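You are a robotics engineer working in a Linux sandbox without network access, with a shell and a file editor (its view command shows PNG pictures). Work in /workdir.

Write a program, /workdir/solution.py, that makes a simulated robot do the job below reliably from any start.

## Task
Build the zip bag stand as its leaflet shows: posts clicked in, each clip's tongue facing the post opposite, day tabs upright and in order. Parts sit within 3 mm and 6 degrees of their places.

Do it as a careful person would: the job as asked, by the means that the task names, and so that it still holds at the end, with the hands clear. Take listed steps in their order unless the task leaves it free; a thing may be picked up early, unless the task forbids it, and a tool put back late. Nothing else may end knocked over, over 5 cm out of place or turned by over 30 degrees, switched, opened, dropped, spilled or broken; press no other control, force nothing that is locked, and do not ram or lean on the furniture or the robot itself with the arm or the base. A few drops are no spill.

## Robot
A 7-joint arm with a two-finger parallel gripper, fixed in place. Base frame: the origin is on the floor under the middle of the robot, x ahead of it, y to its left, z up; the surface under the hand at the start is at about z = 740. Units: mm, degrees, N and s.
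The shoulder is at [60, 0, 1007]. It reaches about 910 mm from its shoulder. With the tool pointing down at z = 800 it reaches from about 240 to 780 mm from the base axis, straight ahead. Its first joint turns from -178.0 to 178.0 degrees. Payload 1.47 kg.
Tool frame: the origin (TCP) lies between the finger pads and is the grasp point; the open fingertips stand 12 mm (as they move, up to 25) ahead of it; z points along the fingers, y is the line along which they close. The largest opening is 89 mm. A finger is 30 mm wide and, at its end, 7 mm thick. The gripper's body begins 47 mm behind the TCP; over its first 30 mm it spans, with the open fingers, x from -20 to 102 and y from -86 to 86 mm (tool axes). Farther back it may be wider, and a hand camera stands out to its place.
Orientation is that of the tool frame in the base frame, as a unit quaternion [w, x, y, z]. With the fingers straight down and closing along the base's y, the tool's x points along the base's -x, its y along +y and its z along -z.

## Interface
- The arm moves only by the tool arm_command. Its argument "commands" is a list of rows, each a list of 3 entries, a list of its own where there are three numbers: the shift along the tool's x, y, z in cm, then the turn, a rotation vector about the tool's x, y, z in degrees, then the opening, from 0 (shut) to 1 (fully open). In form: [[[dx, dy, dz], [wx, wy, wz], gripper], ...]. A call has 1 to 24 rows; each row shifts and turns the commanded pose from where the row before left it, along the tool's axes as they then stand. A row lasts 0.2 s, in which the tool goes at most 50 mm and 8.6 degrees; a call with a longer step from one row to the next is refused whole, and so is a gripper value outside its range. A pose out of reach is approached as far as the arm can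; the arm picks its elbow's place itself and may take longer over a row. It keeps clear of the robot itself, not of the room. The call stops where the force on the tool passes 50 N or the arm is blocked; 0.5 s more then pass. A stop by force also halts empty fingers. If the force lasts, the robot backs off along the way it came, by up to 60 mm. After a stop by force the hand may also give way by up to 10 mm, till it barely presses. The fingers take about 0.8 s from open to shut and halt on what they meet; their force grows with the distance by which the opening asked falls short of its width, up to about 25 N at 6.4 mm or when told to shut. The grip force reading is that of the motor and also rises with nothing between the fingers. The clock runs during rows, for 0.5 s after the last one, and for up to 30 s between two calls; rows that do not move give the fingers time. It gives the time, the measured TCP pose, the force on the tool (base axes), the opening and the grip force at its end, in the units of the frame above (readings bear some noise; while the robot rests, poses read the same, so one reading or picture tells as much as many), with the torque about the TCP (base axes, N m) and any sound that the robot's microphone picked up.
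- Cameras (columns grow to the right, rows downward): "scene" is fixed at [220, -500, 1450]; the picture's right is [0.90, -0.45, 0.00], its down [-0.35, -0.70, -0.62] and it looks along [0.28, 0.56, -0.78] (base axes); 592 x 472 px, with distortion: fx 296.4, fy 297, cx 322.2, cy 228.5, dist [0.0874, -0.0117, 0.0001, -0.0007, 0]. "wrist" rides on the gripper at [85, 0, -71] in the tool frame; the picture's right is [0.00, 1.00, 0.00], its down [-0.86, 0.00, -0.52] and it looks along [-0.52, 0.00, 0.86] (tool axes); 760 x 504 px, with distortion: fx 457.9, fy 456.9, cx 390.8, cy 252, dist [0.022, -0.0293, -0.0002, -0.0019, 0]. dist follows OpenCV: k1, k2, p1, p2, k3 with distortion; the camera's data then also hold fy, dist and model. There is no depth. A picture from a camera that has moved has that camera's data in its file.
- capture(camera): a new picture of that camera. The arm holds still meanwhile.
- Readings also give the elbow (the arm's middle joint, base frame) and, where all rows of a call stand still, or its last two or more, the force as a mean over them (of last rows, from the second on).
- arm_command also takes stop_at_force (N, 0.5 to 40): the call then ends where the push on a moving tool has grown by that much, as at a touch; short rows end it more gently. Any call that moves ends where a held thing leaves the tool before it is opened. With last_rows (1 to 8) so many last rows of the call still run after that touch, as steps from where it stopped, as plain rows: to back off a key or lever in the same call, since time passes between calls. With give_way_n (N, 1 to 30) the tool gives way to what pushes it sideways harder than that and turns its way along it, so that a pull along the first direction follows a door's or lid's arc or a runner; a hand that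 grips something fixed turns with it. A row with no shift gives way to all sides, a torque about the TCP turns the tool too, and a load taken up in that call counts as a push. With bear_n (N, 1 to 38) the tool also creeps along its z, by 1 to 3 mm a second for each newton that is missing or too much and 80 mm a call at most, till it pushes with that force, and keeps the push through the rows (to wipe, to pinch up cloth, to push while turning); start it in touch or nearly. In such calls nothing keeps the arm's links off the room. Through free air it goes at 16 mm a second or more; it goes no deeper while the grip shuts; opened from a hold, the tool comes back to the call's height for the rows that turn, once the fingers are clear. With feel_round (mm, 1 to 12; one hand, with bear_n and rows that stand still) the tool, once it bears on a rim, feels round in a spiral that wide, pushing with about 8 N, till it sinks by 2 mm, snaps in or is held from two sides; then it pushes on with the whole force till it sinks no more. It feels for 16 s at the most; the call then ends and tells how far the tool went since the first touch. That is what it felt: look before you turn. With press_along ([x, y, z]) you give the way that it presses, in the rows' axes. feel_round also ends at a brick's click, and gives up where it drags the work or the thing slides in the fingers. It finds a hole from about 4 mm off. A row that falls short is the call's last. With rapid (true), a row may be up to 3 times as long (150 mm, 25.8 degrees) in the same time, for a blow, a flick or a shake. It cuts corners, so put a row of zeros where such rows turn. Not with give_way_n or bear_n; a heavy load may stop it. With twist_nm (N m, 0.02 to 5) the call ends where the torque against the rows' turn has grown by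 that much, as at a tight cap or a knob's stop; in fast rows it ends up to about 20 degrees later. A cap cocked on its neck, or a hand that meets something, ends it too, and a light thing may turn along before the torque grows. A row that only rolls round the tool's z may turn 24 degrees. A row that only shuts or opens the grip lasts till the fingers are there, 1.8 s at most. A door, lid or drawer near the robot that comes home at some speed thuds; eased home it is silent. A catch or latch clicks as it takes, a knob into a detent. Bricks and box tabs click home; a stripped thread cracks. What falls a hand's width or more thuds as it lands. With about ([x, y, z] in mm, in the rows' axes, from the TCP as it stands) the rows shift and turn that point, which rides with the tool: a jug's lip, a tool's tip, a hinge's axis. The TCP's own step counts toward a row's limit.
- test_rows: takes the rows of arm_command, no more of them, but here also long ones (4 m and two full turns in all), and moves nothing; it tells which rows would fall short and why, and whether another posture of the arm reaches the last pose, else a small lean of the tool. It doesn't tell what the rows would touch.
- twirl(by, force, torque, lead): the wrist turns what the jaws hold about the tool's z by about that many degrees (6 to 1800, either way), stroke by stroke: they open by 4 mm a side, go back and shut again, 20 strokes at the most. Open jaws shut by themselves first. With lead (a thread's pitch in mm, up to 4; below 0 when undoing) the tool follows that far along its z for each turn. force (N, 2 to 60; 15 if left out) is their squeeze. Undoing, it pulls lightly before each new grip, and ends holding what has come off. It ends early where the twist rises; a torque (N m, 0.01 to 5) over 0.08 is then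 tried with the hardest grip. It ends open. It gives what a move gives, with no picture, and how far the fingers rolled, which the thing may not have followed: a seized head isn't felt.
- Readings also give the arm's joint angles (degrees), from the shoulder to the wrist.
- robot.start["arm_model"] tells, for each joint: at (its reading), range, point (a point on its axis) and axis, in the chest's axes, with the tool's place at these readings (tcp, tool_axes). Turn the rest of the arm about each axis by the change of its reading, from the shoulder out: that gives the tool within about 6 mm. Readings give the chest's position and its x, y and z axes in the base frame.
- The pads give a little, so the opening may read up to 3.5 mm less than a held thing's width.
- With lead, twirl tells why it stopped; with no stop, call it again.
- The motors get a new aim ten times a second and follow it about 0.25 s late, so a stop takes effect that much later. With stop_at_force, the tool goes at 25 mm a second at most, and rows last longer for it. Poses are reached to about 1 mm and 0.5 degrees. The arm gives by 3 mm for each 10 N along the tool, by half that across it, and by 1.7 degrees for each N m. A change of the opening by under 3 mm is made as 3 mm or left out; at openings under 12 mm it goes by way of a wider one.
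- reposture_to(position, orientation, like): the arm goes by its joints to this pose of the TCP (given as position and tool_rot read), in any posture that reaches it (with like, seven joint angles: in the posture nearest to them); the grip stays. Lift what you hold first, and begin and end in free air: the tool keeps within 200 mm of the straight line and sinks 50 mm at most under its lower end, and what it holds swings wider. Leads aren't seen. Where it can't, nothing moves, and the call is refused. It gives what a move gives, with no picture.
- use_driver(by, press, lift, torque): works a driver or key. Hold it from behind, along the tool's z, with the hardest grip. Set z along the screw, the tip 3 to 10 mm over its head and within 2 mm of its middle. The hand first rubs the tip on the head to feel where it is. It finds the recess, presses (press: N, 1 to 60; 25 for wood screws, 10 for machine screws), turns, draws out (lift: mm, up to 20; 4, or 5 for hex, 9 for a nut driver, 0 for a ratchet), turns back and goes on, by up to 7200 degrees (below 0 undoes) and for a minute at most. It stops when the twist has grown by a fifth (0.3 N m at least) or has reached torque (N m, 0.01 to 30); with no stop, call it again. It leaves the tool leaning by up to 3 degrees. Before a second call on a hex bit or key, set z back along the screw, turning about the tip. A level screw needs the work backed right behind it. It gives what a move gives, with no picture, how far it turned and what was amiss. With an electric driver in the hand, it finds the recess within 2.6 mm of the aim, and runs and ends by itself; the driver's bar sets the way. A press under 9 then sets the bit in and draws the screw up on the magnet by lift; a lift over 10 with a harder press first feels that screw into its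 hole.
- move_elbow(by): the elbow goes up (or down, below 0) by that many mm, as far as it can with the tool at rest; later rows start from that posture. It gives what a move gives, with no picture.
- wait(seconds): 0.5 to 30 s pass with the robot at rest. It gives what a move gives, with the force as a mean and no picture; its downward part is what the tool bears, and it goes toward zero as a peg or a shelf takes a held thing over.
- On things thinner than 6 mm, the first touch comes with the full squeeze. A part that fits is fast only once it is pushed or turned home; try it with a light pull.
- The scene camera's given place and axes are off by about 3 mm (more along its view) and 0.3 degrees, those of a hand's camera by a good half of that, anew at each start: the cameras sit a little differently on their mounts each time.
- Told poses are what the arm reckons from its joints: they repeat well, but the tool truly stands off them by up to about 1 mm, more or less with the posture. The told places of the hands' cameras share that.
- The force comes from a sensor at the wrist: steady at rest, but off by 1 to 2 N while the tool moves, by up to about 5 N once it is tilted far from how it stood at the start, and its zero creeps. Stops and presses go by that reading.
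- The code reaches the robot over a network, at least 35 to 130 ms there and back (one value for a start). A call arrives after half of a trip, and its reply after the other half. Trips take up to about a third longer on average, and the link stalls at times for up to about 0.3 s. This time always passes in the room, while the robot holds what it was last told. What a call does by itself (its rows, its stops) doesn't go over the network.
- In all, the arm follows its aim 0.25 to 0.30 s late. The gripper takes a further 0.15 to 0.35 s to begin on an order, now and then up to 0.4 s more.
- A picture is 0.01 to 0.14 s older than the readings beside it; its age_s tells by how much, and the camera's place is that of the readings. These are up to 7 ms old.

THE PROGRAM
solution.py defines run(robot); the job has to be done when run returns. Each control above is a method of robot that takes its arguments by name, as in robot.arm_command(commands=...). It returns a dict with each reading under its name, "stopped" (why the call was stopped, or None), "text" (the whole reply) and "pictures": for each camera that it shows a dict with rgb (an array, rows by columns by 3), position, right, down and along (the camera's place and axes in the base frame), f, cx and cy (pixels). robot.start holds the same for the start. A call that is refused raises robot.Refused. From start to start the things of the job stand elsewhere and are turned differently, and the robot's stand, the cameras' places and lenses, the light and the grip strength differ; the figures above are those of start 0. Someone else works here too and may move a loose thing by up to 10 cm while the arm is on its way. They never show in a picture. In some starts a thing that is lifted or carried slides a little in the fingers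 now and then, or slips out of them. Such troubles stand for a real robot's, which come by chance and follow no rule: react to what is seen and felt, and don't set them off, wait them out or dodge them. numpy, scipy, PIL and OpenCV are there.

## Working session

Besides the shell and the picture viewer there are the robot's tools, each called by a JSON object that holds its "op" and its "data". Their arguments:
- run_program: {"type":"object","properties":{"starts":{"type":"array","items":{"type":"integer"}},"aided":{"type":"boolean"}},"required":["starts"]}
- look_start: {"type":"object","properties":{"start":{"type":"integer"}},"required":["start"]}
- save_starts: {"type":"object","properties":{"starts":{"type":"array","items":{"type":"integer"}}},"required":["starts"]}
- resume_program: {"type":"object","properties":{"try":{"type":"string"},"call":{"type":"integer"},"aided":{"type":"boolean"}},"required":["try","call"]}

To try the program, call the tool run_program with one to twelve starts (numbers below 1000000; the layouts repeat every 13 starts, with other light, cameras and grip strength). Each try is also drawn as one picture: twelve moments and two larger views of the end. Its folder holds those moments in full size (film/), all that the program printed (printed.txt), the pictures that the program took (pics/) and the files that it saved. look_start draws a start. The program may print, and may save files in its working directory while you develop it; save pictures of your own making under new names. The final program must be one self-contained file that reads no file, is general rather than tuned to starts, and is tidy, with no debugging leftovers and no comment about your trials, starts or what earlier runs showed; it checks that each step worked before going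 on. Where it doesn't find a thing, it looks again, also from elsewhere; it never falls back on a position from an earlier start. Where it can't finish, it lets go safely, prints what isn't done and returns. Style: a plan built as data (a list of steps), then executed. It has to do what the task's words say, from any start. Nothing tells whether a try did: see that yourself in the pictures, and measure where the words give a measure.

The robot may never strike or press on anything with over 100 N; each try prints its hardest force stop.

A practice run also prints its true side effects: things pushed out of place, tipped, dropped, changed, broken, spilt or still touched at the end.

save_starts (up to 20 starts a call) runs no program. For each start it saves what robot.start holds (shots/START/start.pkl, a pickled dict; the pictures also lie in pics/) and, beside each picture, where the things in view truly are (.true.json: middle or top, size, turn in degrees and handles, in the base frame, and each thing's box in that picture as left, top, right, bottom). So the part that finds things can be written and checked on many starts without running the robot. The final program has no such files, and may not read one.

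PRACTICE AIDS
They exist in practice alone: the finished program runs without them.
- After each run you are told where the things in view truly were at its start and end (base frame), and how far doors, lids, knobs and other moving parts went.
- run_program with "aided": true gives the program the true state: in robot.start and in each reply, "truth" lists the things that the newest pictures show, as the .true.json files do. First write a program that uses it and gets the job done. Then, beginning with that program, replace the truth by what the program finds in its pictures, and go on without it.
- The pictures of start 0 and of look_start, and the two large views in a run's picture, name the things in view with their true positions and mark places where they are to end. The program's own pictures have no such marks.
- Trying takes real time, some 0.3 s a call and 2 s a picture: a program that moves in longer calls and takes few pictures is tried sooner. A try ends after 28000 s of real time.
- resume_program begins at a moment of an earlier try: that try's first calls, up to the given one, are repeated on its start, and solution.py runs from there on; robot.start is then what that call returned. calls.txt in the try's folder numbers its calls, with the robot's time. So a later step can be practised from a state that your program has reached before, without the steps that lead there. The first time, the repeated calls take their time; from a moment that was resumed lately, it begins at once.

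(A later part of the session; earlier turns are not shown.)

{"op": "run_program", "data": {"starts": [143,144,145,146,147,148,149,150,151,152,153,155]}}

```text
start 143: the program ran to its end; ended at 1496 s after 813 calls; force stops 0; side effects: none; picture: runs/035_start143/film.png
truly, at the start (base frame, mm): grey rail middle [718.0, -132.0, 747.0], turned -91.0 degrees; grey rail middle [769.0, -171.0, 747.0], turned -89.0 degrees; green bag clip middle [567.0, -364.0, 753.0], turned -13.0 degrees; green bag clip middle [754.0, -400.0, 753.0], turned 47.0 degrees; green bag clip middle [596.0, -498.0, 753.0], turned -105.0 degrees; green bag clip middle [640.0, -375.0, 753.0], turned 146.0 degrees; green bag clip middle [512.0, -417.0, 753.0], turned -169.0 degrees; green bag clip middle [420.0, -298.0, 753.0], turned 96.0 degrees; yellow day tab middle [735.0, 95.0, 769.0], turned -90.0 degrees; red day tab middle [773.0, 95.0, 769.0], turned -90.0 degrees; blue day tab middle [697.0, 95.0, 769.0], turned -90.0 degrees; white post middle [699.0, 188.0, 749.0], turned -174.0 degrees; white post middle [471.0, 62.0, 749.0], turned -150.0 degrees; white post middle [545.0, 62.0, 813.0], turned 87.0 degrees; white post middle [387.0, 174.0, 749.0], turned 180.0 degrees; white post middle [438.0, -158.0, 749.0], turned 30.0 degrees
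truly, at the end (base frame, mm): grey rail middle [656.0, -151.0, 821.0], turned -90.0 degrees; grey rail middle [560.0, -151.0, 821.0], turned -90.0 degrees; green bag clip middle [651.0, -36.0, 880.0], turned -90.0 degrees; green bag clip middle [564.0, -266.0, 880.0], turned 90.0 degrees; green bag clip middle [563.0, -150.0, 880.0], turned 90.0 degrees; green bag clip middle [563.0, -35.0, 880.0], turned 90.0 degrees; green bag clip middle [652.0, -265.0, 880.0], turned -90.0 degrees; green bag clip middle [652.0, -150.0, 880.0], turned -90.0 degrees; yellow day tab middle [527.0, -36.0, 781.0], turned -90.0 degrees; red day tab middle [527.0, -150.0, 781.0], turned -90.0 degrees; blue day tab middle [528.0, -265.0, 781.0], turned -90.0 degrees; white post middle [559.0, -150.0, 823.0], turned 90.0 degrees; white post middle [656.0, -265.0, 823.0], turned 90.0 degrees; white post middle [655.0, -35.0, 823.0], turned -90.0 degrees; white post middle [559.0, -35.0, 823.0], turned 90.0 degrees; white post middle [655.0, -150.0, 823.0], turned 90.0 degrees
After 5 parts: the post slipped out
After 5 parts: the post is not seen where it was laid
After 9 parts: the clip is not where it was seen
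The stand is built.

start 144: the program ran to its end; ended at 1371 s after 690 calls; force stops 0; side effects: none; picture: runs/035_start144/film.png
truly, at the start (base frame, mm): grey rail middle [721.0, -43.0, 747.0], turned -89.0 degrees; grey rail middle [775.0, -50.0, 747.0], turned -90.0 degrees; green bag clip middle [749.0, -286.0, 753.0], turned -45.0 degrees; green bag clip middle [663.0, -352.0, 753.0], turned -98.0 degrees; green bag clip middle [449.0, -370.0, 753.0], turned -61.0 degrees; green bag clip middle [565.0, -270.0, 753.0], turned -177.0 degrees; green bag clip middle [672.0, -261.0, 753.0], turned -24.0 degrees; green bag clip middle [542.0, -343.0, 753.0], turned 155.0 degrees; yellow day tab middle [725.0, 192.0, 769.0], turned -92.0 degrees; red day tab middle [763.0, 190.0, 769.0], turned -92.0 degrees; blue day tab middle [687.0, 193.0, 769.0], turned -92.0 degrees; white post middle [470.0, 284.0, 749.0], turned -77.0 degrees; white post middle [674.0, 271.0, 749.0], turned 62.0 degrees; white post middle [829.0, 283.0, 749.0], turned 7.0 degrees; white post middle [396.0, 33.0, 749.0], turned 132.0 degrees; white post middle [357.0, 205.0, 749.0], turned -114.0 degrees
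truly, at the end (base frame, mm): grey rail middle [652.0, -50.0, 821.0], turned -90.0 degrees; grey rail middle [556.0, -49.0, 821.0], turned -90.0 degrees; green bag clip middle [561.0, -50.0, 880.0], turned 90.0 degrees; green bag clip middle [561.0, 66.0, 880.0], turned 90.0 degrees; green bag clip middle [649.0, -165.0, 880.0], turned -90.0 degrees; green bag clip middle [560.0, -165.0, 880.0], turned 90.0 degrees; green bag clip middle [649.0, 65.0, 880.0], turned -89.0 degrees; green bag clip middle [649.0, -50.0, 880.0], turned -91.0 degrees; yellow day tab middle [524.0, 65.0, 781.0], turned -90.0 degrees; red day tab middle [525.0, -49.0, 781.0], turned -90.0 degrees; blue day tab middle [524.0, -165.0, 781.0], turned -90.0 degrees; white post middle [653.0, -50.0, 823.0], turned 90.0 degrees; white post middle [557.0, -50.0, 823.0], turned 90.0 degrees; white post middle [557.0, -165.0, 823.0], turned 90.0 degrees; white post middle [653.0, -165.0, 823.0], turned 90.0 degrees; white post middle [557.0, 65.0, 823.0], turned 90.0 degrees
After 3 parts: the post is not seen where it was laid
After 5 parts: the post had to be moved into the open
After 9 parts: the clip lies otherwise than it seemed
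The stand is built.

start 145: the program ran to its end; ended at 1519 s after 776 calls; force stops 0; side effects: none; picture: runs/035_start145/film.png
truly, at the start (base frame, mm): grey rail middle [720.0, -252.0, 747.0], turned -85.0 degrees; grey rail middle [775.0, -250.0, 747.0], turned -90.0 degrees; green bag clip middle [517.0, -569.0, 753.0], turned 101.0 degrees; green bag clip middle [517.0, -510.0, 753.0], turned 69.0 degrees; green bag clip middle [609.0, -581.0, 753.0], turned -68.0 degrees; green bag clip middle [589.0, -503.0, 753.0], turned -90.0 degrees; green bag clip middle [465.0, -449.0, 753.0], turned 99.0 degrees; green bag clip middle [378.0, -547.0, 753.0], turned 83.0 degrees; yellow day tab middle [735.0, -5.0, 769.0], turned -90.0 degrees; red day tab middle [773.0, -5.0, 769.0], turned -90.0 degrees; blue day tab middle [697.0, -5.0, 769.0], turned -90.0 degrees; white post middle [636.0, 89.0, 749.0], turned 49.0 degrees; white post middle [376.0, -20.0, 749.0], turned -130.0 degrees; white post middle [842.0, 32.0, 749.0], turned -17.0 degrees; white post middle [376.0, -230.0, 749.0], turned -129.0 degrees; white post middle [713.0, 65.0, 749.0], turned -126.0 degrees
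truly, at the end (base frame, mm): grey rail middle [654.0, -249.0, 821.0], turned -90.0 degrees; grey rail middle [558.0, -249.0, 821.0], turned -90.0 degrees; green bag clip middle [561.0, -249.0, 880.0], turned 90.0 degrees; green bag clip middle [650.0, -250.0, 880.0], turned -90.0 degrees; green bag clip middle [561.0, -365.0, 880.0], turned 90.0 degrees; green bag clip middle [649.0, -365.0, 880.0], turned -90.0 degrees; green bag clip middle [649.0, -135.0, 880.0], turned -90.0 degrees; green bag clip middle [561.0, -134.0, 880.0], turned 90.0 degrees; yellow day tab middle [527.0, -136.0, 781.0], turned -90.0 degrees; red day tab middle [525.0, -250.0, 781.0], turned -90.0 degrees; blue day tab middle [526.0, -365.0, 781.0], turned -90.0 degrees; white post middle [557.0, -135.0, 823.0], turned 90.0 degrees; white post middle [654.0, -365.0, 823.0], turned 90.0 degrees; white post middle [557.0, -250.0, 823.0], turned 90.0 degrees; white post middle [653.0, -250.0, 823.0], turned 90.0 degrees; white post middle [558.0, -365.0, 823.0], turned 90.0 degrees
After 5 parts: the part did not find its seat
After 5 parts: the part did not find its seat
After 16 parts: not in its seat: TUE tab
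The stand is built.

start 146: the program ran to its end; ended at 1302 s after 661 calls; force stops 0; side effects: none; picture: runs/035_start146/film.png
truly, at the start (base frame, mm): grey rail middle [719.0, -257.0, 747.0], turned -87.0 degrees; grey rail middle [787.0, -281.0, 747.0], turned -92.0 degrees; green bag clip middle [534.0, -490.0, 753.0], turned -80.0 degrees; green bag clip middle [327.0, -423.0, 753.0], turned 160.0 degrees; green bag clip middle [403.0, -216.0, 753.0], turned 99.0 degrees; green bag clip middle [661.0, -479.0, 753.0], turned 34.0 degrees; green bag clip middle [438.0, -161.0, 753.0], turned 130.0 degrees; green bag clip middle [481.0, -560.0, 753.0], turned -18.0 degrees; yellow day tab middle [735.0, -5.0, 769.0], turned -90.0 degrees; red day tab middle [773.0, -5.0, 769.0], turned -90.0 degrees; blue day tab middle [697.0, -5.0, 769.0], turned -90.0 degrees; white post middle [651.0, -62.0, 805.0], turned -101.0 degrees; white post middle [776.0, 89.0, 749.0], turned 81.0 degrees; white post middle [347.0, -18.0, 749.0], turned -121.0 degrees; white post middle [530.0, 95.0, 750.0], turned 57.0 degrees; white post middle [753.0, -78.0, 749.0], turned -104.0 degrees
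truly, at the end (base frame, mm): grey rail middle [652.0, -250.0, 821.0], turned -89.0 degrees; grey rail middle [556.0, -250.0, 821.0], turned -90.0 degrees; green bag clip middle [559.0, -135.0, 880.0], turned 91.0 degrees; green bag clip middle [649.0, -365.0, 880.0], turned -90.0 degrees; green bag clip middle [648.0, -249.0, 880.0], turned -90.0 degrees; green bag clip middle [561.0, -365.0, 880.0], turned 90.0 degrees; green bag clip middle [647.0, -134.0, 880.0], turned -90.0 degrees; green bag clip middle [560.0, -250.0, 880.0], turned 91.0 degrees; yellow day tab middle [523.0, -135.0, 781.0], turned -90.0 degrees; white post middle [651.0, -134.0, 823.0], turned 90.0 degrees; white post middle [556.0, -250.0, 823.0], turned 91.0 degrees; white post middle [555.0, -135.0, 823.0], turned 91.0 degrees; white post middle [653.0, -364.0, 823.0], turned 90.0 degrees; white post middle [652.0, -249.0, 823.0], turned 90.0 degrees; white post middle [557.0, -365.0, 823.0], turned 90.0 degrees; grey post holder middle [585.0, 6.0, 755.0], turned -87.0 degrees
After 4 parts: the part did not find its seat
After 16 parts: not in its seat: TUE tab
The stand is built.

start 147: the program ran to its end; ended at 1450 s after 755 calls; force stops 0; side effects: none; picture: runs/035_start147/film.png
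truly, at the start (base frame, mm): grey rail middle [703.0, -163.0, 747.0], turned -91.0 degrees; grey rail middle [771.0, -155.0, 747.0], turned -92.0 degrees; green bag clip middle [492.0, -463.0, 753.0], turned 156.0 degrees; green bag clip middle [572.0, -459.0, 753.0], turned -143.0 degrees; green bag clip middle [655.0, -381.0, 753.0], turned -129.0 degrees; green bag clip middle [461.0, -287.0, 753.0], turned -81.0 degrees; green bag clip middle [582.0, -376.0, 753.0], turned 77.0 degrees; green bag clip middle [734.0, -398.0, 753.0], turned -156.0 degrees; yellow day tab middle [735.0, 95.0, 769.0], turned -90.0 degrees; red day tab middle [773.0, 95.0, 769.0], turned -90.0 degrees; blue day tab middle [697.0, 95.0, 769.0], turned -90.0 degrees; white post middle [817.0, 176.0, 749.0], turned -86.0 degrees; white post middle [439.0, 108.0, 749.0], turned -56.0 degrees; white post middle [740.0, 21.0, 749.0], turned -92.0 degrees; white post middle [883.0, 50.0, 749.0], turned -119.0 degrees; white post middle [605.0, 185.0, 749.0], turned 72.0 degrees
truly, at the end (base frame, mm): grey rail middle [652.0, -151.0, 821.0], turned -90.0 degrees; grey rail middle [556.0, -150.0, 821.0], turned -90.0 degrees; green bag clip middle [560.0, -35.0, 880.0], turned 89.0 degrees; green bag clip middle [560.0, -150.0, 880.0], turned 90.0 degrees; green bag clip middle [648.0, -266.0, 880.0], turned -90.0 degrees; green bag clip middle [648.0, -35.0, 880.0], turned -90.0 degrees; green bag clip middle [648.0, -151.0, 880.0], turned -89.0 degrees; green bag clip middle [559.0, -265.0, 880.0], turned 89.0 degrees; yellow day tab middle [523.0, -36.0, 781.0], turned -90.0 degrees; red day tab middle [524.0, -151.0, 781.0], turned -90.0 degrees; blue day tab middle [523.0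, -265.0, 781.0], turned -91.0 degrees; white post middle [556.0, -150.0, 823.0], turned 90.0 degrees; white post middle [652.0, -265.0, 823.0], turned 90.0 degrees; white post middle [652.0, -150.0, 823.0], turned 90.0 degrees; white post middle [556.0, -265.0, 823.0], turned 90.0 degrees; white post middle [556.0, -35.0, 823.0], turned 89.0 degrees
After 0 parts: the post slipped out
After 9 parts: the fingers did not close squarely on the clip
The stand is built.

start 148: the program ran to its end; ended at 1768 s after 918 calls; force stops 0; side effects: none; picture: runs/035_start148/film.png
truly, at the start (base frame, mm): grey rail middle [721.0, -257.0, 747.0], turned -84.0 degrees; grey rail middle [775.0, -250.0, 747.0], turned -90.0 degrees; green bag clip middle [712.0, -423.0, 753.0], turned 174.0 degrees; green bag clip middle [621.0, -538.0, 753.0], turned 108.0 degrees; green bag clip middle [466.0, -289.0, 753.0], turned -143.0 degrees; green bag clip middle [771.0, -460.0, 753.0], turned -96.0 degrees; green bag clip middle [460.0, -385.0, 753.0], turned 167.0 degrees; green bag clip middle [505.0, -555.0, 753.0], turned -178.0 degrees; yellow day tab middle [735.0, 38.0, 769.0], turned -114.0 degrees; red day tab middle [770.0, 23.0, 769.0], turned -114.0 degrees; blue day tab middle [700.0, 54.0, 769.0], turned -114.0 degrees; white post middle [457.0, -205.0, 749.0], turned 30.0 degrees; white post middle [367.0, 33.0, 749.0], turned -19.0 degrees; white post middle [473.0, -30.0, 749.0], turned 44.0 degrees; white post middle [438.0, -81.0, 749.0], turned 47.0 degrees; white post middle [757.0, -64.0, 749.0], turned -110.0 degrees
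truly, at the end (base frame, mm): grey rail middle [654.0, -251.0, 821.0], turned -90.0 degrees; grey rail middle [558.0, -250.0, 821.0], turned -90.0 degrees; green bag clip middle [650.0, -251.0, 880.0], turned -90.0 degrees; green bag clip middle [562.0, -250.0, 880.0], turned 90.0 degrees; green bag clip middle [649.0, -135.0, 880.0], turned -90.0 degrees; green bag clip middle [561.0, -366.0, 880.0], turned 90.0 degrees; green bag clip middle [561.0, -136.0, 880.0], turned 90.0 degrees; green bag clip middle [650.0, -365.0, 880.0], turned -90.0 degrees; yellow day tab middle [525.0, -136.0, 781.0], turned -90.0 degrees; red day tab middle [525.0, -250.0, 781.0], turned -91.0 degrees; blue day tab middle [526.0, -366.0, 781.0], turned -90.0 degrees; white post middle [653.0, -251.0, 823.0], turned 90.0 degrees; white post middle [557.0, -251.0, 823.0], turned 90.0 degrees; white post middle [557.0, -136.0, 823.0], turned 90.0 degrees; white post middle [653.0, -136.0, 823.0], turned 90.0 degrees; white post middle [654.0, -366.0, 823.0], turned 90.0 degrees
After 4 parts: the post lies otherwise than it seemed
After 4 parts: the post lies otherwise than it seemed
After 4 parts: the part or the base has shifted
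After 4 parts: the grip does not suit the seat
After 4 parts: the held thing left the tool; the commanded pose is now the measured one
After 4 parts: the post slipped out
After 5 parts: the post is not where it was seen
After 10 parts: the clip lies otherwise than it seemed
After 12 parts: the held thing left the tool; the commanded pose is now the measured one
After 12 parts: the clip slipped out
After 16 parts: not in its seat: TUE tab
The stand is built.

start 149: the program ran to its end; ended at 1525 s after 791 calls; force stops 0; side effects: none; picture: runs/035_start149/film.png
truly, at the start (base frame, mm): grey rail middle [715.0, -157.0, 747.0], turned -89.0 degrees; grey rail middle [775.0, -198.0, 747.0], turned -86.0 degrees; green bag clip middle [373.0, -372.0, 753.0], turned 8.0 degrees; green bag clip middle [601.0, -454.0, 753.0], turned 8.0 degrees; green bag clip middle [458.0, -231.0, 753.0], turned -55.0 degrees; green bag clip middle [391.0, -438.0, 753.0], turned 64.0 degrees; green bag clip middle [561.0, -379.0, 753.0], turned 81.0 degrees; green bag clip middle [459.0, -295.0, 753.0], turned -50.0 degrees; yellow day tab middle [735.0, 95.0, 769.0], turned -90.0 degrees; red day tab middle [773.0, 95.0, 769.0], turned -90.0 degrees; blue day tab middle [697.0, 95.0, 769.0], turned -90.0 degrees; white post middle [899.0, 120.0, 749.0], turned 162.0 degrees; white post middle [729.0, 187.0, 749.0], turned -129.0 degrees; white post middle [497.0, 147.0, 749.0], turned -3.0 degrees; white post middle [539.0, 212.0, 749.0], turned -114.0 degrees; white post middle [392.0, 87.0, 749.0], turned -173.0 degrees
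truly, at the end (base frame, mm): grey rail middle [649.0, -149.0, 821.0], turned -89.0 degrees; grey rail middle [553.0, -151.0, 821.0], turned -89.0 degrees; green bag clip middle [646.0, -265.0, 880.0], turned -89.0 degrees; green bag clip middle [558.0, -265.0, 880.0], turned 91.0 degrees; green bag clip middle [645.0, -149.0, 880.0], turned -91.0 degrees; green bag clip middle [556.0, -151.0, 880.0], turned 91.0 degrees; green bag clip middle [555.0, -36.0, 880.0], turned 89.0 degrees; green bag clip middle [643.0, -35.0, 880.0], turned -88.0 degrees; yellow day tab middle [521.0, -36.0, 781.0], turned -89.0 degrees; red day tab middle [520.0, -151.0, 781.0], turned -90.0 degrees; blue day tab middle [521.0, -266.0, 781.0], turned -89.0 degrees; white post middle [554.0, -265.0, 823.0], turned 91.0 degrees; white post middle [551.0, -35.0, 823.0], turned 90.0 degrees; white post middle [650.0, -264.0, 823.0], turned 91.0 degrees; white post middle [553.0, -150.0, 823.0], turned 91.0 degrees; white post middle [649.0, -149.0, 823.0], turned 91.0 degrees
After 5 parts: the post had to be moved into the open
After 6 parts: the rail slipped out
After 15 parts: the way down is not free
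After 15 parts: the TUE tab slipped out
The stand is built.

start 150: the program ran to its end; ended at 1973 s after 1229 calls; force stops 0; side effects: none; picture: runs/035_start150/film.png
truly, at the start (base frame, mm): grey rail middle [715.0, -77.0, 747.0], turned -89.0 degrees; grey rail middle [770.0, -38.0, 747.0], turned -92.0 degrees; green bag clip middle [366.0, -98.0, 753.0], turned 116.0 degrees; green bag clip middle [439.0, -132.0, 753.0], turned 65.0 degrees; green bag clip middle [606.0, -326.0, 753.0], turned 52.0 degrees; green bag clip middle [456.0, -364.0, 753.0], turned -18.0 degrees; green bag clip middle [674.0, -367.0, 753.0], turned 68.0 degrees; green bag clip middle [730.0, -254.0, 753.0], turned -5.0 degrees; yellow day tab middle [735.0, 195.0, 769.0], turned -90.0 degrees; red day tab middle [773.0, 195.0, 769.0], turned -90.0 degrees; blue day tab middle [697.0, 195.0, 769.0], turned -90.0 degrees; white post middle [412.0, 226.0, 749.0], turned -3.0 degrees; white post middle [400.0, 67.0, 749.0], turned -99.0 degrees; white post middle [719.0, 285.0, 749.0], turned -95.0 degrees; white post middle [565.0, 292.0, 749.0], turned -110.0 degrees; white post middle [703.0, 117.0, 805.0], turned 63.0 degrees
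truly, at the end (base frame, mm): grey rail middle [715.0, -77.0, 747.0], turned -89.0 degrees; grey rail middle [770.0, -38.0, 747.0], turned -92.0 degrees; green bag clip middle [366.0, -98.0, 753.0], turned 116.0 degrees; green bag clip middle [439.0, -132.0, 753.0], turned 65.0 degrees; green bag clip middle [606.0, -326.0, 753.0], turned 52.0 degrees; green bag clip middle [456.0, -364.0, 753.0], turned -18.0 degrees; green bag clip middle [674.0, -367.0, 753.0], turned 68.0 degrees; green bag clip middle [730.0, -254.0, 753.0], turned -5.0 degrees; yellow day tab middle [735.0, 195.0, 769.0], turned -90.0 degrees; red day tab middle [773.0, 195.0, 769.0], turned -90.0 degrees; blue day tab middle [697.0, 195.0, 769.0], turned -90.0 degrees; white post middle [644.0, -55.0, 823.0], turned 91.0 degrees; white post middle [545.0, 58.0, 823.0], turned 91.0 degrees; white post middle [548.0, -57.0, 823.0], turned -89.0 degrees; white post middle [647.0, -170.0, 823.0], turned 91.0 degrees; white post middle [641.0, 60.0, 823.0], turned -89.0 degrees
After 0 parts: the part or the base has shifted
After 0 parts: the part did not find its seat
After 4 parts: the held thing left the tool; the commanded pose is now the measured one
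After 4 parts: the post slipped out
After 4 parts: the held thing left the tool; the commanded pose is now the measured one
After 4 parts: the post slipped out
After 5 parts: the held thing left the tool; the commanded pose is now the measured one
After 5 parts: the post slipped out
After 5 parts: no post can be taken
After 5 parts: no post can be taken
After 5 parts: no post can be taken
After 5 parts: the post had to be moved into the open
After 5 parts: no post can be taken
Not done: front right post, back rail, front rail, back left clip, back middle clip, back right clip, front left clip, front middle clip, front right clip, MON tab, TUE tab, WED tab, the last check

start 151: the program ran to its end; ended at 1211 s after 643 calls; force stops 0; side effects: none; picture: runs/035_start151/film.png
truly, at the start (base frame, mm): grey rail middle [721.0, -131.0, 747.0], turned -87.0 degrees; grey rail middle [773.0, -122.0, 747.0], turned -90.0 degrees; green bag clip middle [376.0, -119.0, 753.0], turned 16.0 degrees; green bag clip middle [450.0, -254.0, 753.0], turned 116.0 degrees; green bag clip middle [400.0, -434.0, 753.0], turned 55.0 degrees; green bag clip middle [550.0, -411.0, 753.0], turned 166.0 degrees; green bag clip middle [470.0, -489.0, 753.0], turned -142.0 degrees; green bag clip middle [686.0, -368.0, 753.0], turned 29.0 degrees; yellow day tab middle [742.0, 87.0, 769.0], turned -90.0 degrees; red day tab middle [780.0, 87.0, 769.0], turned -90.0 degrees; blue day tab middle [704.0, 87.0, 769.0], turned -90.0 degrees; white post middle [732.0, 162.0, 749.0], turned -149.0 degrees; white post middle [667.0, 182.0, 749.0], turned 39.0 degrees; white post middle [600.0, 202.0, 750.0], turned 51.0 degrees; white post middle [451.0,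 -143.0, 749.0], turned 163.0 degrees; white post middle [329.0, -1.0, 749.0], turned 31.0 degrees
truly, at the end (base frame, mm): grey rail middle [653.0, -151.0, 821.0], turned -90.0 degrees; grey rail middle [557.0, -151.0, 821.0], turned -90.0 degrees; green bag clip middle [649.0, -150.0, 880.0], turned -91.0 degrees; green bag clip middle [650.0, -265.0, 880.0], turned -90.0 degrees; green bag clip middle [561.0, -150.0, 880.0], turned 90.0 degrees; green bag clip middle [561.0, -35.0, 880.0], turned 90.0 degrees; green bag clip middle [561.0, -265.0, 880.0], turned 91.0 degrees; green bag clip middle [650.0, -35.0, 880.0], turned -90.0 degrees; yellow day tab middle [526.0, -36.0, 781.0], turned -90.0 degrees; red day tab middle [525.0, -150.0, 781.0], turned -90.0 degrees; blue day tab middle [526.0, -265.0, 781.0], turned -90.0 degrees; white post middle [557.0, -265.0, 823.0], turned 90.0 degrees; white post middle [557.0, -35.0, 823.0], turned 89.0 degrees; white post middle [557.0, -150.0, 823.0], turned 90.0 degrees; white post middle [653.0, -35.0, 823.0], turned 90.0 degrees; white post middle [653.0, -265.0, 823.0], turned 90.0 degrees
After 3 parts: the post is not seen where it was laid
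The stand is built.

start 152: the program ran to its end; ended at 1474 s after 811 calls; force stops 0; side effects: wg pot3 was pushed out of place; wg pot1 was pushed out of place; picture: runs/035_start152/film.png
truly, at the start (base frame, mm): grey rail middle [720.0, -150.0, 747.0], turned -90.0 degrees; grey rail middle [788.0, -123.0, 747.0], turned -90.0 degrees; green bag clip middle [426.0, -319.0, 753.0], turned -23.0 degrees; green bag clip middle [417.0, -244.0, 753.0], turned 165.0 degrees; green bag clip middle [609.0, -418.0, 753.0], turned 96.0 degrees; green bag clip middle [692.0, -473.0, 753.0], turned 113.0 degrees; green bag clip middle [774.0, -389.0, 753.0], turned 164.0 degrees; green bag clip middle [451.0, -482.0, 753.0], turned -85.0 degrees; yellow day tab middle [735.0, 95.0, 769.0], turned -90.0 degrees; red day tab middle [773.0, 95.0, 769.0], turned -90.0 degrees; blue day tab middle [697.0, 95.0, 769.0], turned -90.0 degrees; white post middle [387.0, 44.0, 749.0], turned 7.0 degrees; white post middle [424.0, 86.0, 749.0], turned -9.0 degrees; white post middle [407.0, -151.0, 749.0], turned 118.0 degrees; white post middle [654.0, 177.0, 751.0], turned -155.0 degrees; white post middle [527.0, 183.0, 750.0], turned -105.0 degrees
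truly, at the end (base frame, mm): grey rail middle [654.0, -149.0, 821.0], turned -90.0 degrees; grey rail middle [558.0, -150.0, 821.0], turned -90.0 degrees; green bag clip middle [650.0, -150.0, 880.0], turned -90.0 degrees; green bag clip middle [650.0, -35.0, 880.0], turned -90.0 degrees; green bag clip middle [650.0, -265.0, 880.0], turned -89.0 degrees; green bag clip middle [562.0, -149.0, 880.0], turned 90.0 degrees; green bag clip middle [561.0, -265.0, 880.0], turned 89.0 degrees; green bag clip middle [562.0, -35.0, 880.0], turned 90.0 degrees; yellow day tab middle [526.0, -35.0, 781.0], turned -90.0 degrees; red day tab middle [526.0, -150.0, 781.0], turned -91.0 degrees; blue day tab middle [525.0, -265.0, 781.0], turned -90.0 degrees; white post middle [558.0, -35.0, 823.0], turned -90.0 degrees; white post middle [558.0, -150.0, 823.0], turned 90.0 degrees; white post middle [654.0, -265.0, 823.0], turned 90.0 degrees; white post middle [558.0, -265.0, 823.0], turned 90.0 degrees; white post middle [654.0, -35.0, 823.0], turned 90.0 degrees
After 0 parts: the grip does not suit the seat
After 0 parts: the post is not seen where it was laid
After 2 parts: the grip does not suit the seat
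After 2 parts: the post is not seen where it was laid
After 5 parts: the post had to be moved into the open
After 5 parts: the post had to be moved into the open
After 5 parts: the post had to be moved into the open
The stand is built.

start 153: the program ran to its end; ended at 1912 s after 1016 calls; force stops 0; side effects: none; picture: runs/035_start153/film.png
truly, at the start (base frame, mm): grey rail middle [707.0, -150.0, 747.0], turned -90.0 degrees; grey rail middle [756.0, -158.0, 747.0], turned -89.0 degrees; green bag clip middle [477.0, -172.0, 753.0], turned 179.0 degrees; green bag clip middle [731.0, -474.0, 753.0], turned -133.0 degrees; green bag clip middle [638.0, -404.0, 753.0], turned -48.0 degrees; green bag clip middle [579.0, -479.0, 753.0], turned 166.0 degrees; green bag clip middle [480.0, -471.0, 753.0], turned 32.0 degrees; green bag clip middle [429.0, -268.0, 753.0], turned 49.0 degrees; yellow day tab middle [718.0, 99.0, 769.0], turned -85.0 degrees; red day tab middle [756.0, 102.0, 769.0], turned -85.0 degrees; blue day tab middle [680.0, 95.0, 769.0], turned -85.0 degrees; white post middle [553.0, 201.0, 751.0], turned -180.0 degrees; white post middle [422.0, 15.0, 749.0], turned -79.0 degrees; white post middle [836.0, 101.0, 749.0], turned 140.0 degrees; white post middle [496.0, 142.0, 753.0], turned -13.0 degrees; white post middle [816.0, 208.0, 749.0], turned 79.0 degrees
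truly, at the end (base frame, mm): grey rail middle [654.0, -150.0, 821.0], turned -90.0 degrees; grey rail middle [557.0, -150.0, 821.0], turned -90.0 degrees; green bag clip middle [649.0, -34.0, 880.0], turned -89.0 degrees; green bag clip middle [561.0, -265.0, 880.0], turned 90.0 degrees; green bag clip middle [649.0, -265.0, 880.0], turned -90.0 degrees; green bag clip middle [561.0, -151.0, 880.0], turned 91.0 degrees; green bag clip middle [560.0, -36.0, 880.0], turned 90.0 degrees; green bag clip middle [649.0, -150.0, 880.0], turned -89.0 degrees; yellow day tab middle [524.0, -35.0, 781.0], turned -90.0 degrees; red day tab middle [525.0, -151.0, 781.0], turned -90.0 degrees; blue day tab middle [526.0, -265.0, 781.0], turned -90.0 degrees; white post middle [557.0, -150.0, 823.0], turned 91.0 degrees; white post middle [653.0, -35.0, 823.0], turned 91.0 degrees; white post middle [653.0, -150.0, 823.0], turned 90.0 degrees; white post middle [558.0, -265.0, 823.0], turned 90.0 degrees; white post middle [654.0, -265.0, 823.0], turned 90.0 degrees
After 0 parts: the held thing left the tool; the commanded pose is now the measured one
After 0 parts: the post slipped out
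After 5 parts: no post can be taken
After 13 parts: the clip caught on something
After 14 parts: the way down is not free
After 14 parts: the MON tab slipped out
The stand is built.

start 155: the program ran to its end; ended at 1496 s after 791 calls; force stops 1, the hardest at 50 N; side effects: none; picture: runs/035_start155/film.png
truly, at the start (base frame, mm): grey rail middle [706.0, -244.0, 747.0], turned 92.0 degrees; grey rail middle [758.0, -52.0, 747.0], turned -90.0 degrees; green bag clip middle [588.0, -324.0, 753.0], turned -178.0 degrees; green bag clip middle [355.0, -191.0, 753.0], turned 48.0 degrees; green bag clip middle [414.0, -44.0, 753.0], turned -166.0 degrees; green bag clip middle [538.0, -422.0, 753.0], turned -62.0 degrees; green bag clip middle [469.0, -130.0, 753.0], turned 11.0 degrees; green bag clip middle [428.0, -233.0, 753.0], turned -59.0 degrees; yellow day tab middle [785.0, 187.0, 769.0], turned -71.0 degrees; red day tab middle [821.0, 199.0, 769.0], turned -71.0 degrees; blue day tab middle [749.0, 174.0, 769.0], turned -71.0 degrees; white post middle [494.0, 303.0, 805.0], turned 159.0 degrees; white post middle [707.0, -17.0, 749.0], turned 175.0 degrees; white post middle [645.0, 291.0, 749.0], turned 22.0 degrees; white post middle [308.0, 74.0, 749.0], turned 43.0 degrees; white post middle [445.0, 62.0, 749.0], turned 150.0 degrees
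truly, at the end (base frame, mm): grey rail middle [653.0, -49.0, 821.0], turned 90.0 degrees; grey rail middle [558.0, -49.0, 821.0], turned -90.0 degrees; green bag clip middle [561.0, 66.0, 880.0], turned 90.0 degrees; green bag clip middle [649.0, -165.0, 880.0], turned -90.0 degrees; green bag clip middle [649.0, -50.0, 880.0], turned -90.0 degrees; green bag clip middle [561.0, -50.0, 880.0], turned 90.0 degrees; green bag clip middle [649.0, 65.0, 880.0], turned -90.0 degrees; green bag clip middle [561.0, -165.0, 880.0], turned 92.0 degrees; yellow day tab middle [526.0, 65.0, 781.0], turned -90.0 degrees; red day tab middle [525.0, -49.0, 781.0], turned -90.0 degrees; blue day tab middle [525.0, -164.0, 781.0], turned -90.0 degrees; white post middle [653.0, -50.0, 823.0], turned -91.0 degrees; white post middle [557.0, -50.0, 823.0], turned 90.0 degrees; white post middle [557.0, -165.0, 823.0], turned 90.0 degrees; white post middle [557.0, 65.0, 823.0], turned -90.0 degrees; white post middle [653.0, 65.0, 823.0], turned 90.0 degrees
After 5 parts: the post had to be moved into the open
After 5 parts: the post lies otherwise than it seemed
After 6 parts: the rail caught on something
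After 14 parts: not in its seat: MON tab
The stand is built.
```

```bash
cd /workdir; ls runs/035_start150 runs/035_start152; ls runs/035_start150/pics | wc -l; ls runs/035_start152/film; head -5 runs/035_start152/calls.txt | cut -c1-300; cat dev/pics.py | head -40
```

```text
runs/035_start150:
calls.txt
film
film.png
pics
printed.txt
solution.py

runs/035_start152:
calls.txt
film
film.png
pics
printed.txt
solution.py
946
00_0s.png
01_66s.png
02_103s.png
03_175s.png
04_250s.png
05_351s.png
06_436s.png
07_619s.png
08_885s.png
09_1092s.png
10_1280s.png
11_1474s.png
1 1.0 s arm_command
2 2.6 s arm_command
3 7.7 s reposture_to
4 7.8 s capture
5 9.1 s reposture_to
from lib import *
run=glob.glob(f'/workdir/runs/{sys.argv[1]}*')[0]
F=sorted(glob.glob(run+'/pics/*_wrist.png'),key=lambda f:int(os.path.basename(f).split('_')[0]))
ims=[]
for n in map(int,sys.argv[2:]):
    im=cv2.imread(F[n]); cv2.putText(im,str(n),(5,25),0,0.9,(0,0,255),2); ims.append(im)
c=2 if len(ims)<=4 else 3
ims+= [ims[0]*0]*(-len(ims)%c)
im=np.vstack([np.hstack(ims[k:k+c]) for k in range(0,len(ims),c)])
if c==3: im=cv2.resize(im,None,fx=0.68,fy=0.68,interpolation=cv2.INTER_AREA)
cv2.imwrite('/workdir/tmp/a.png',im)
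```

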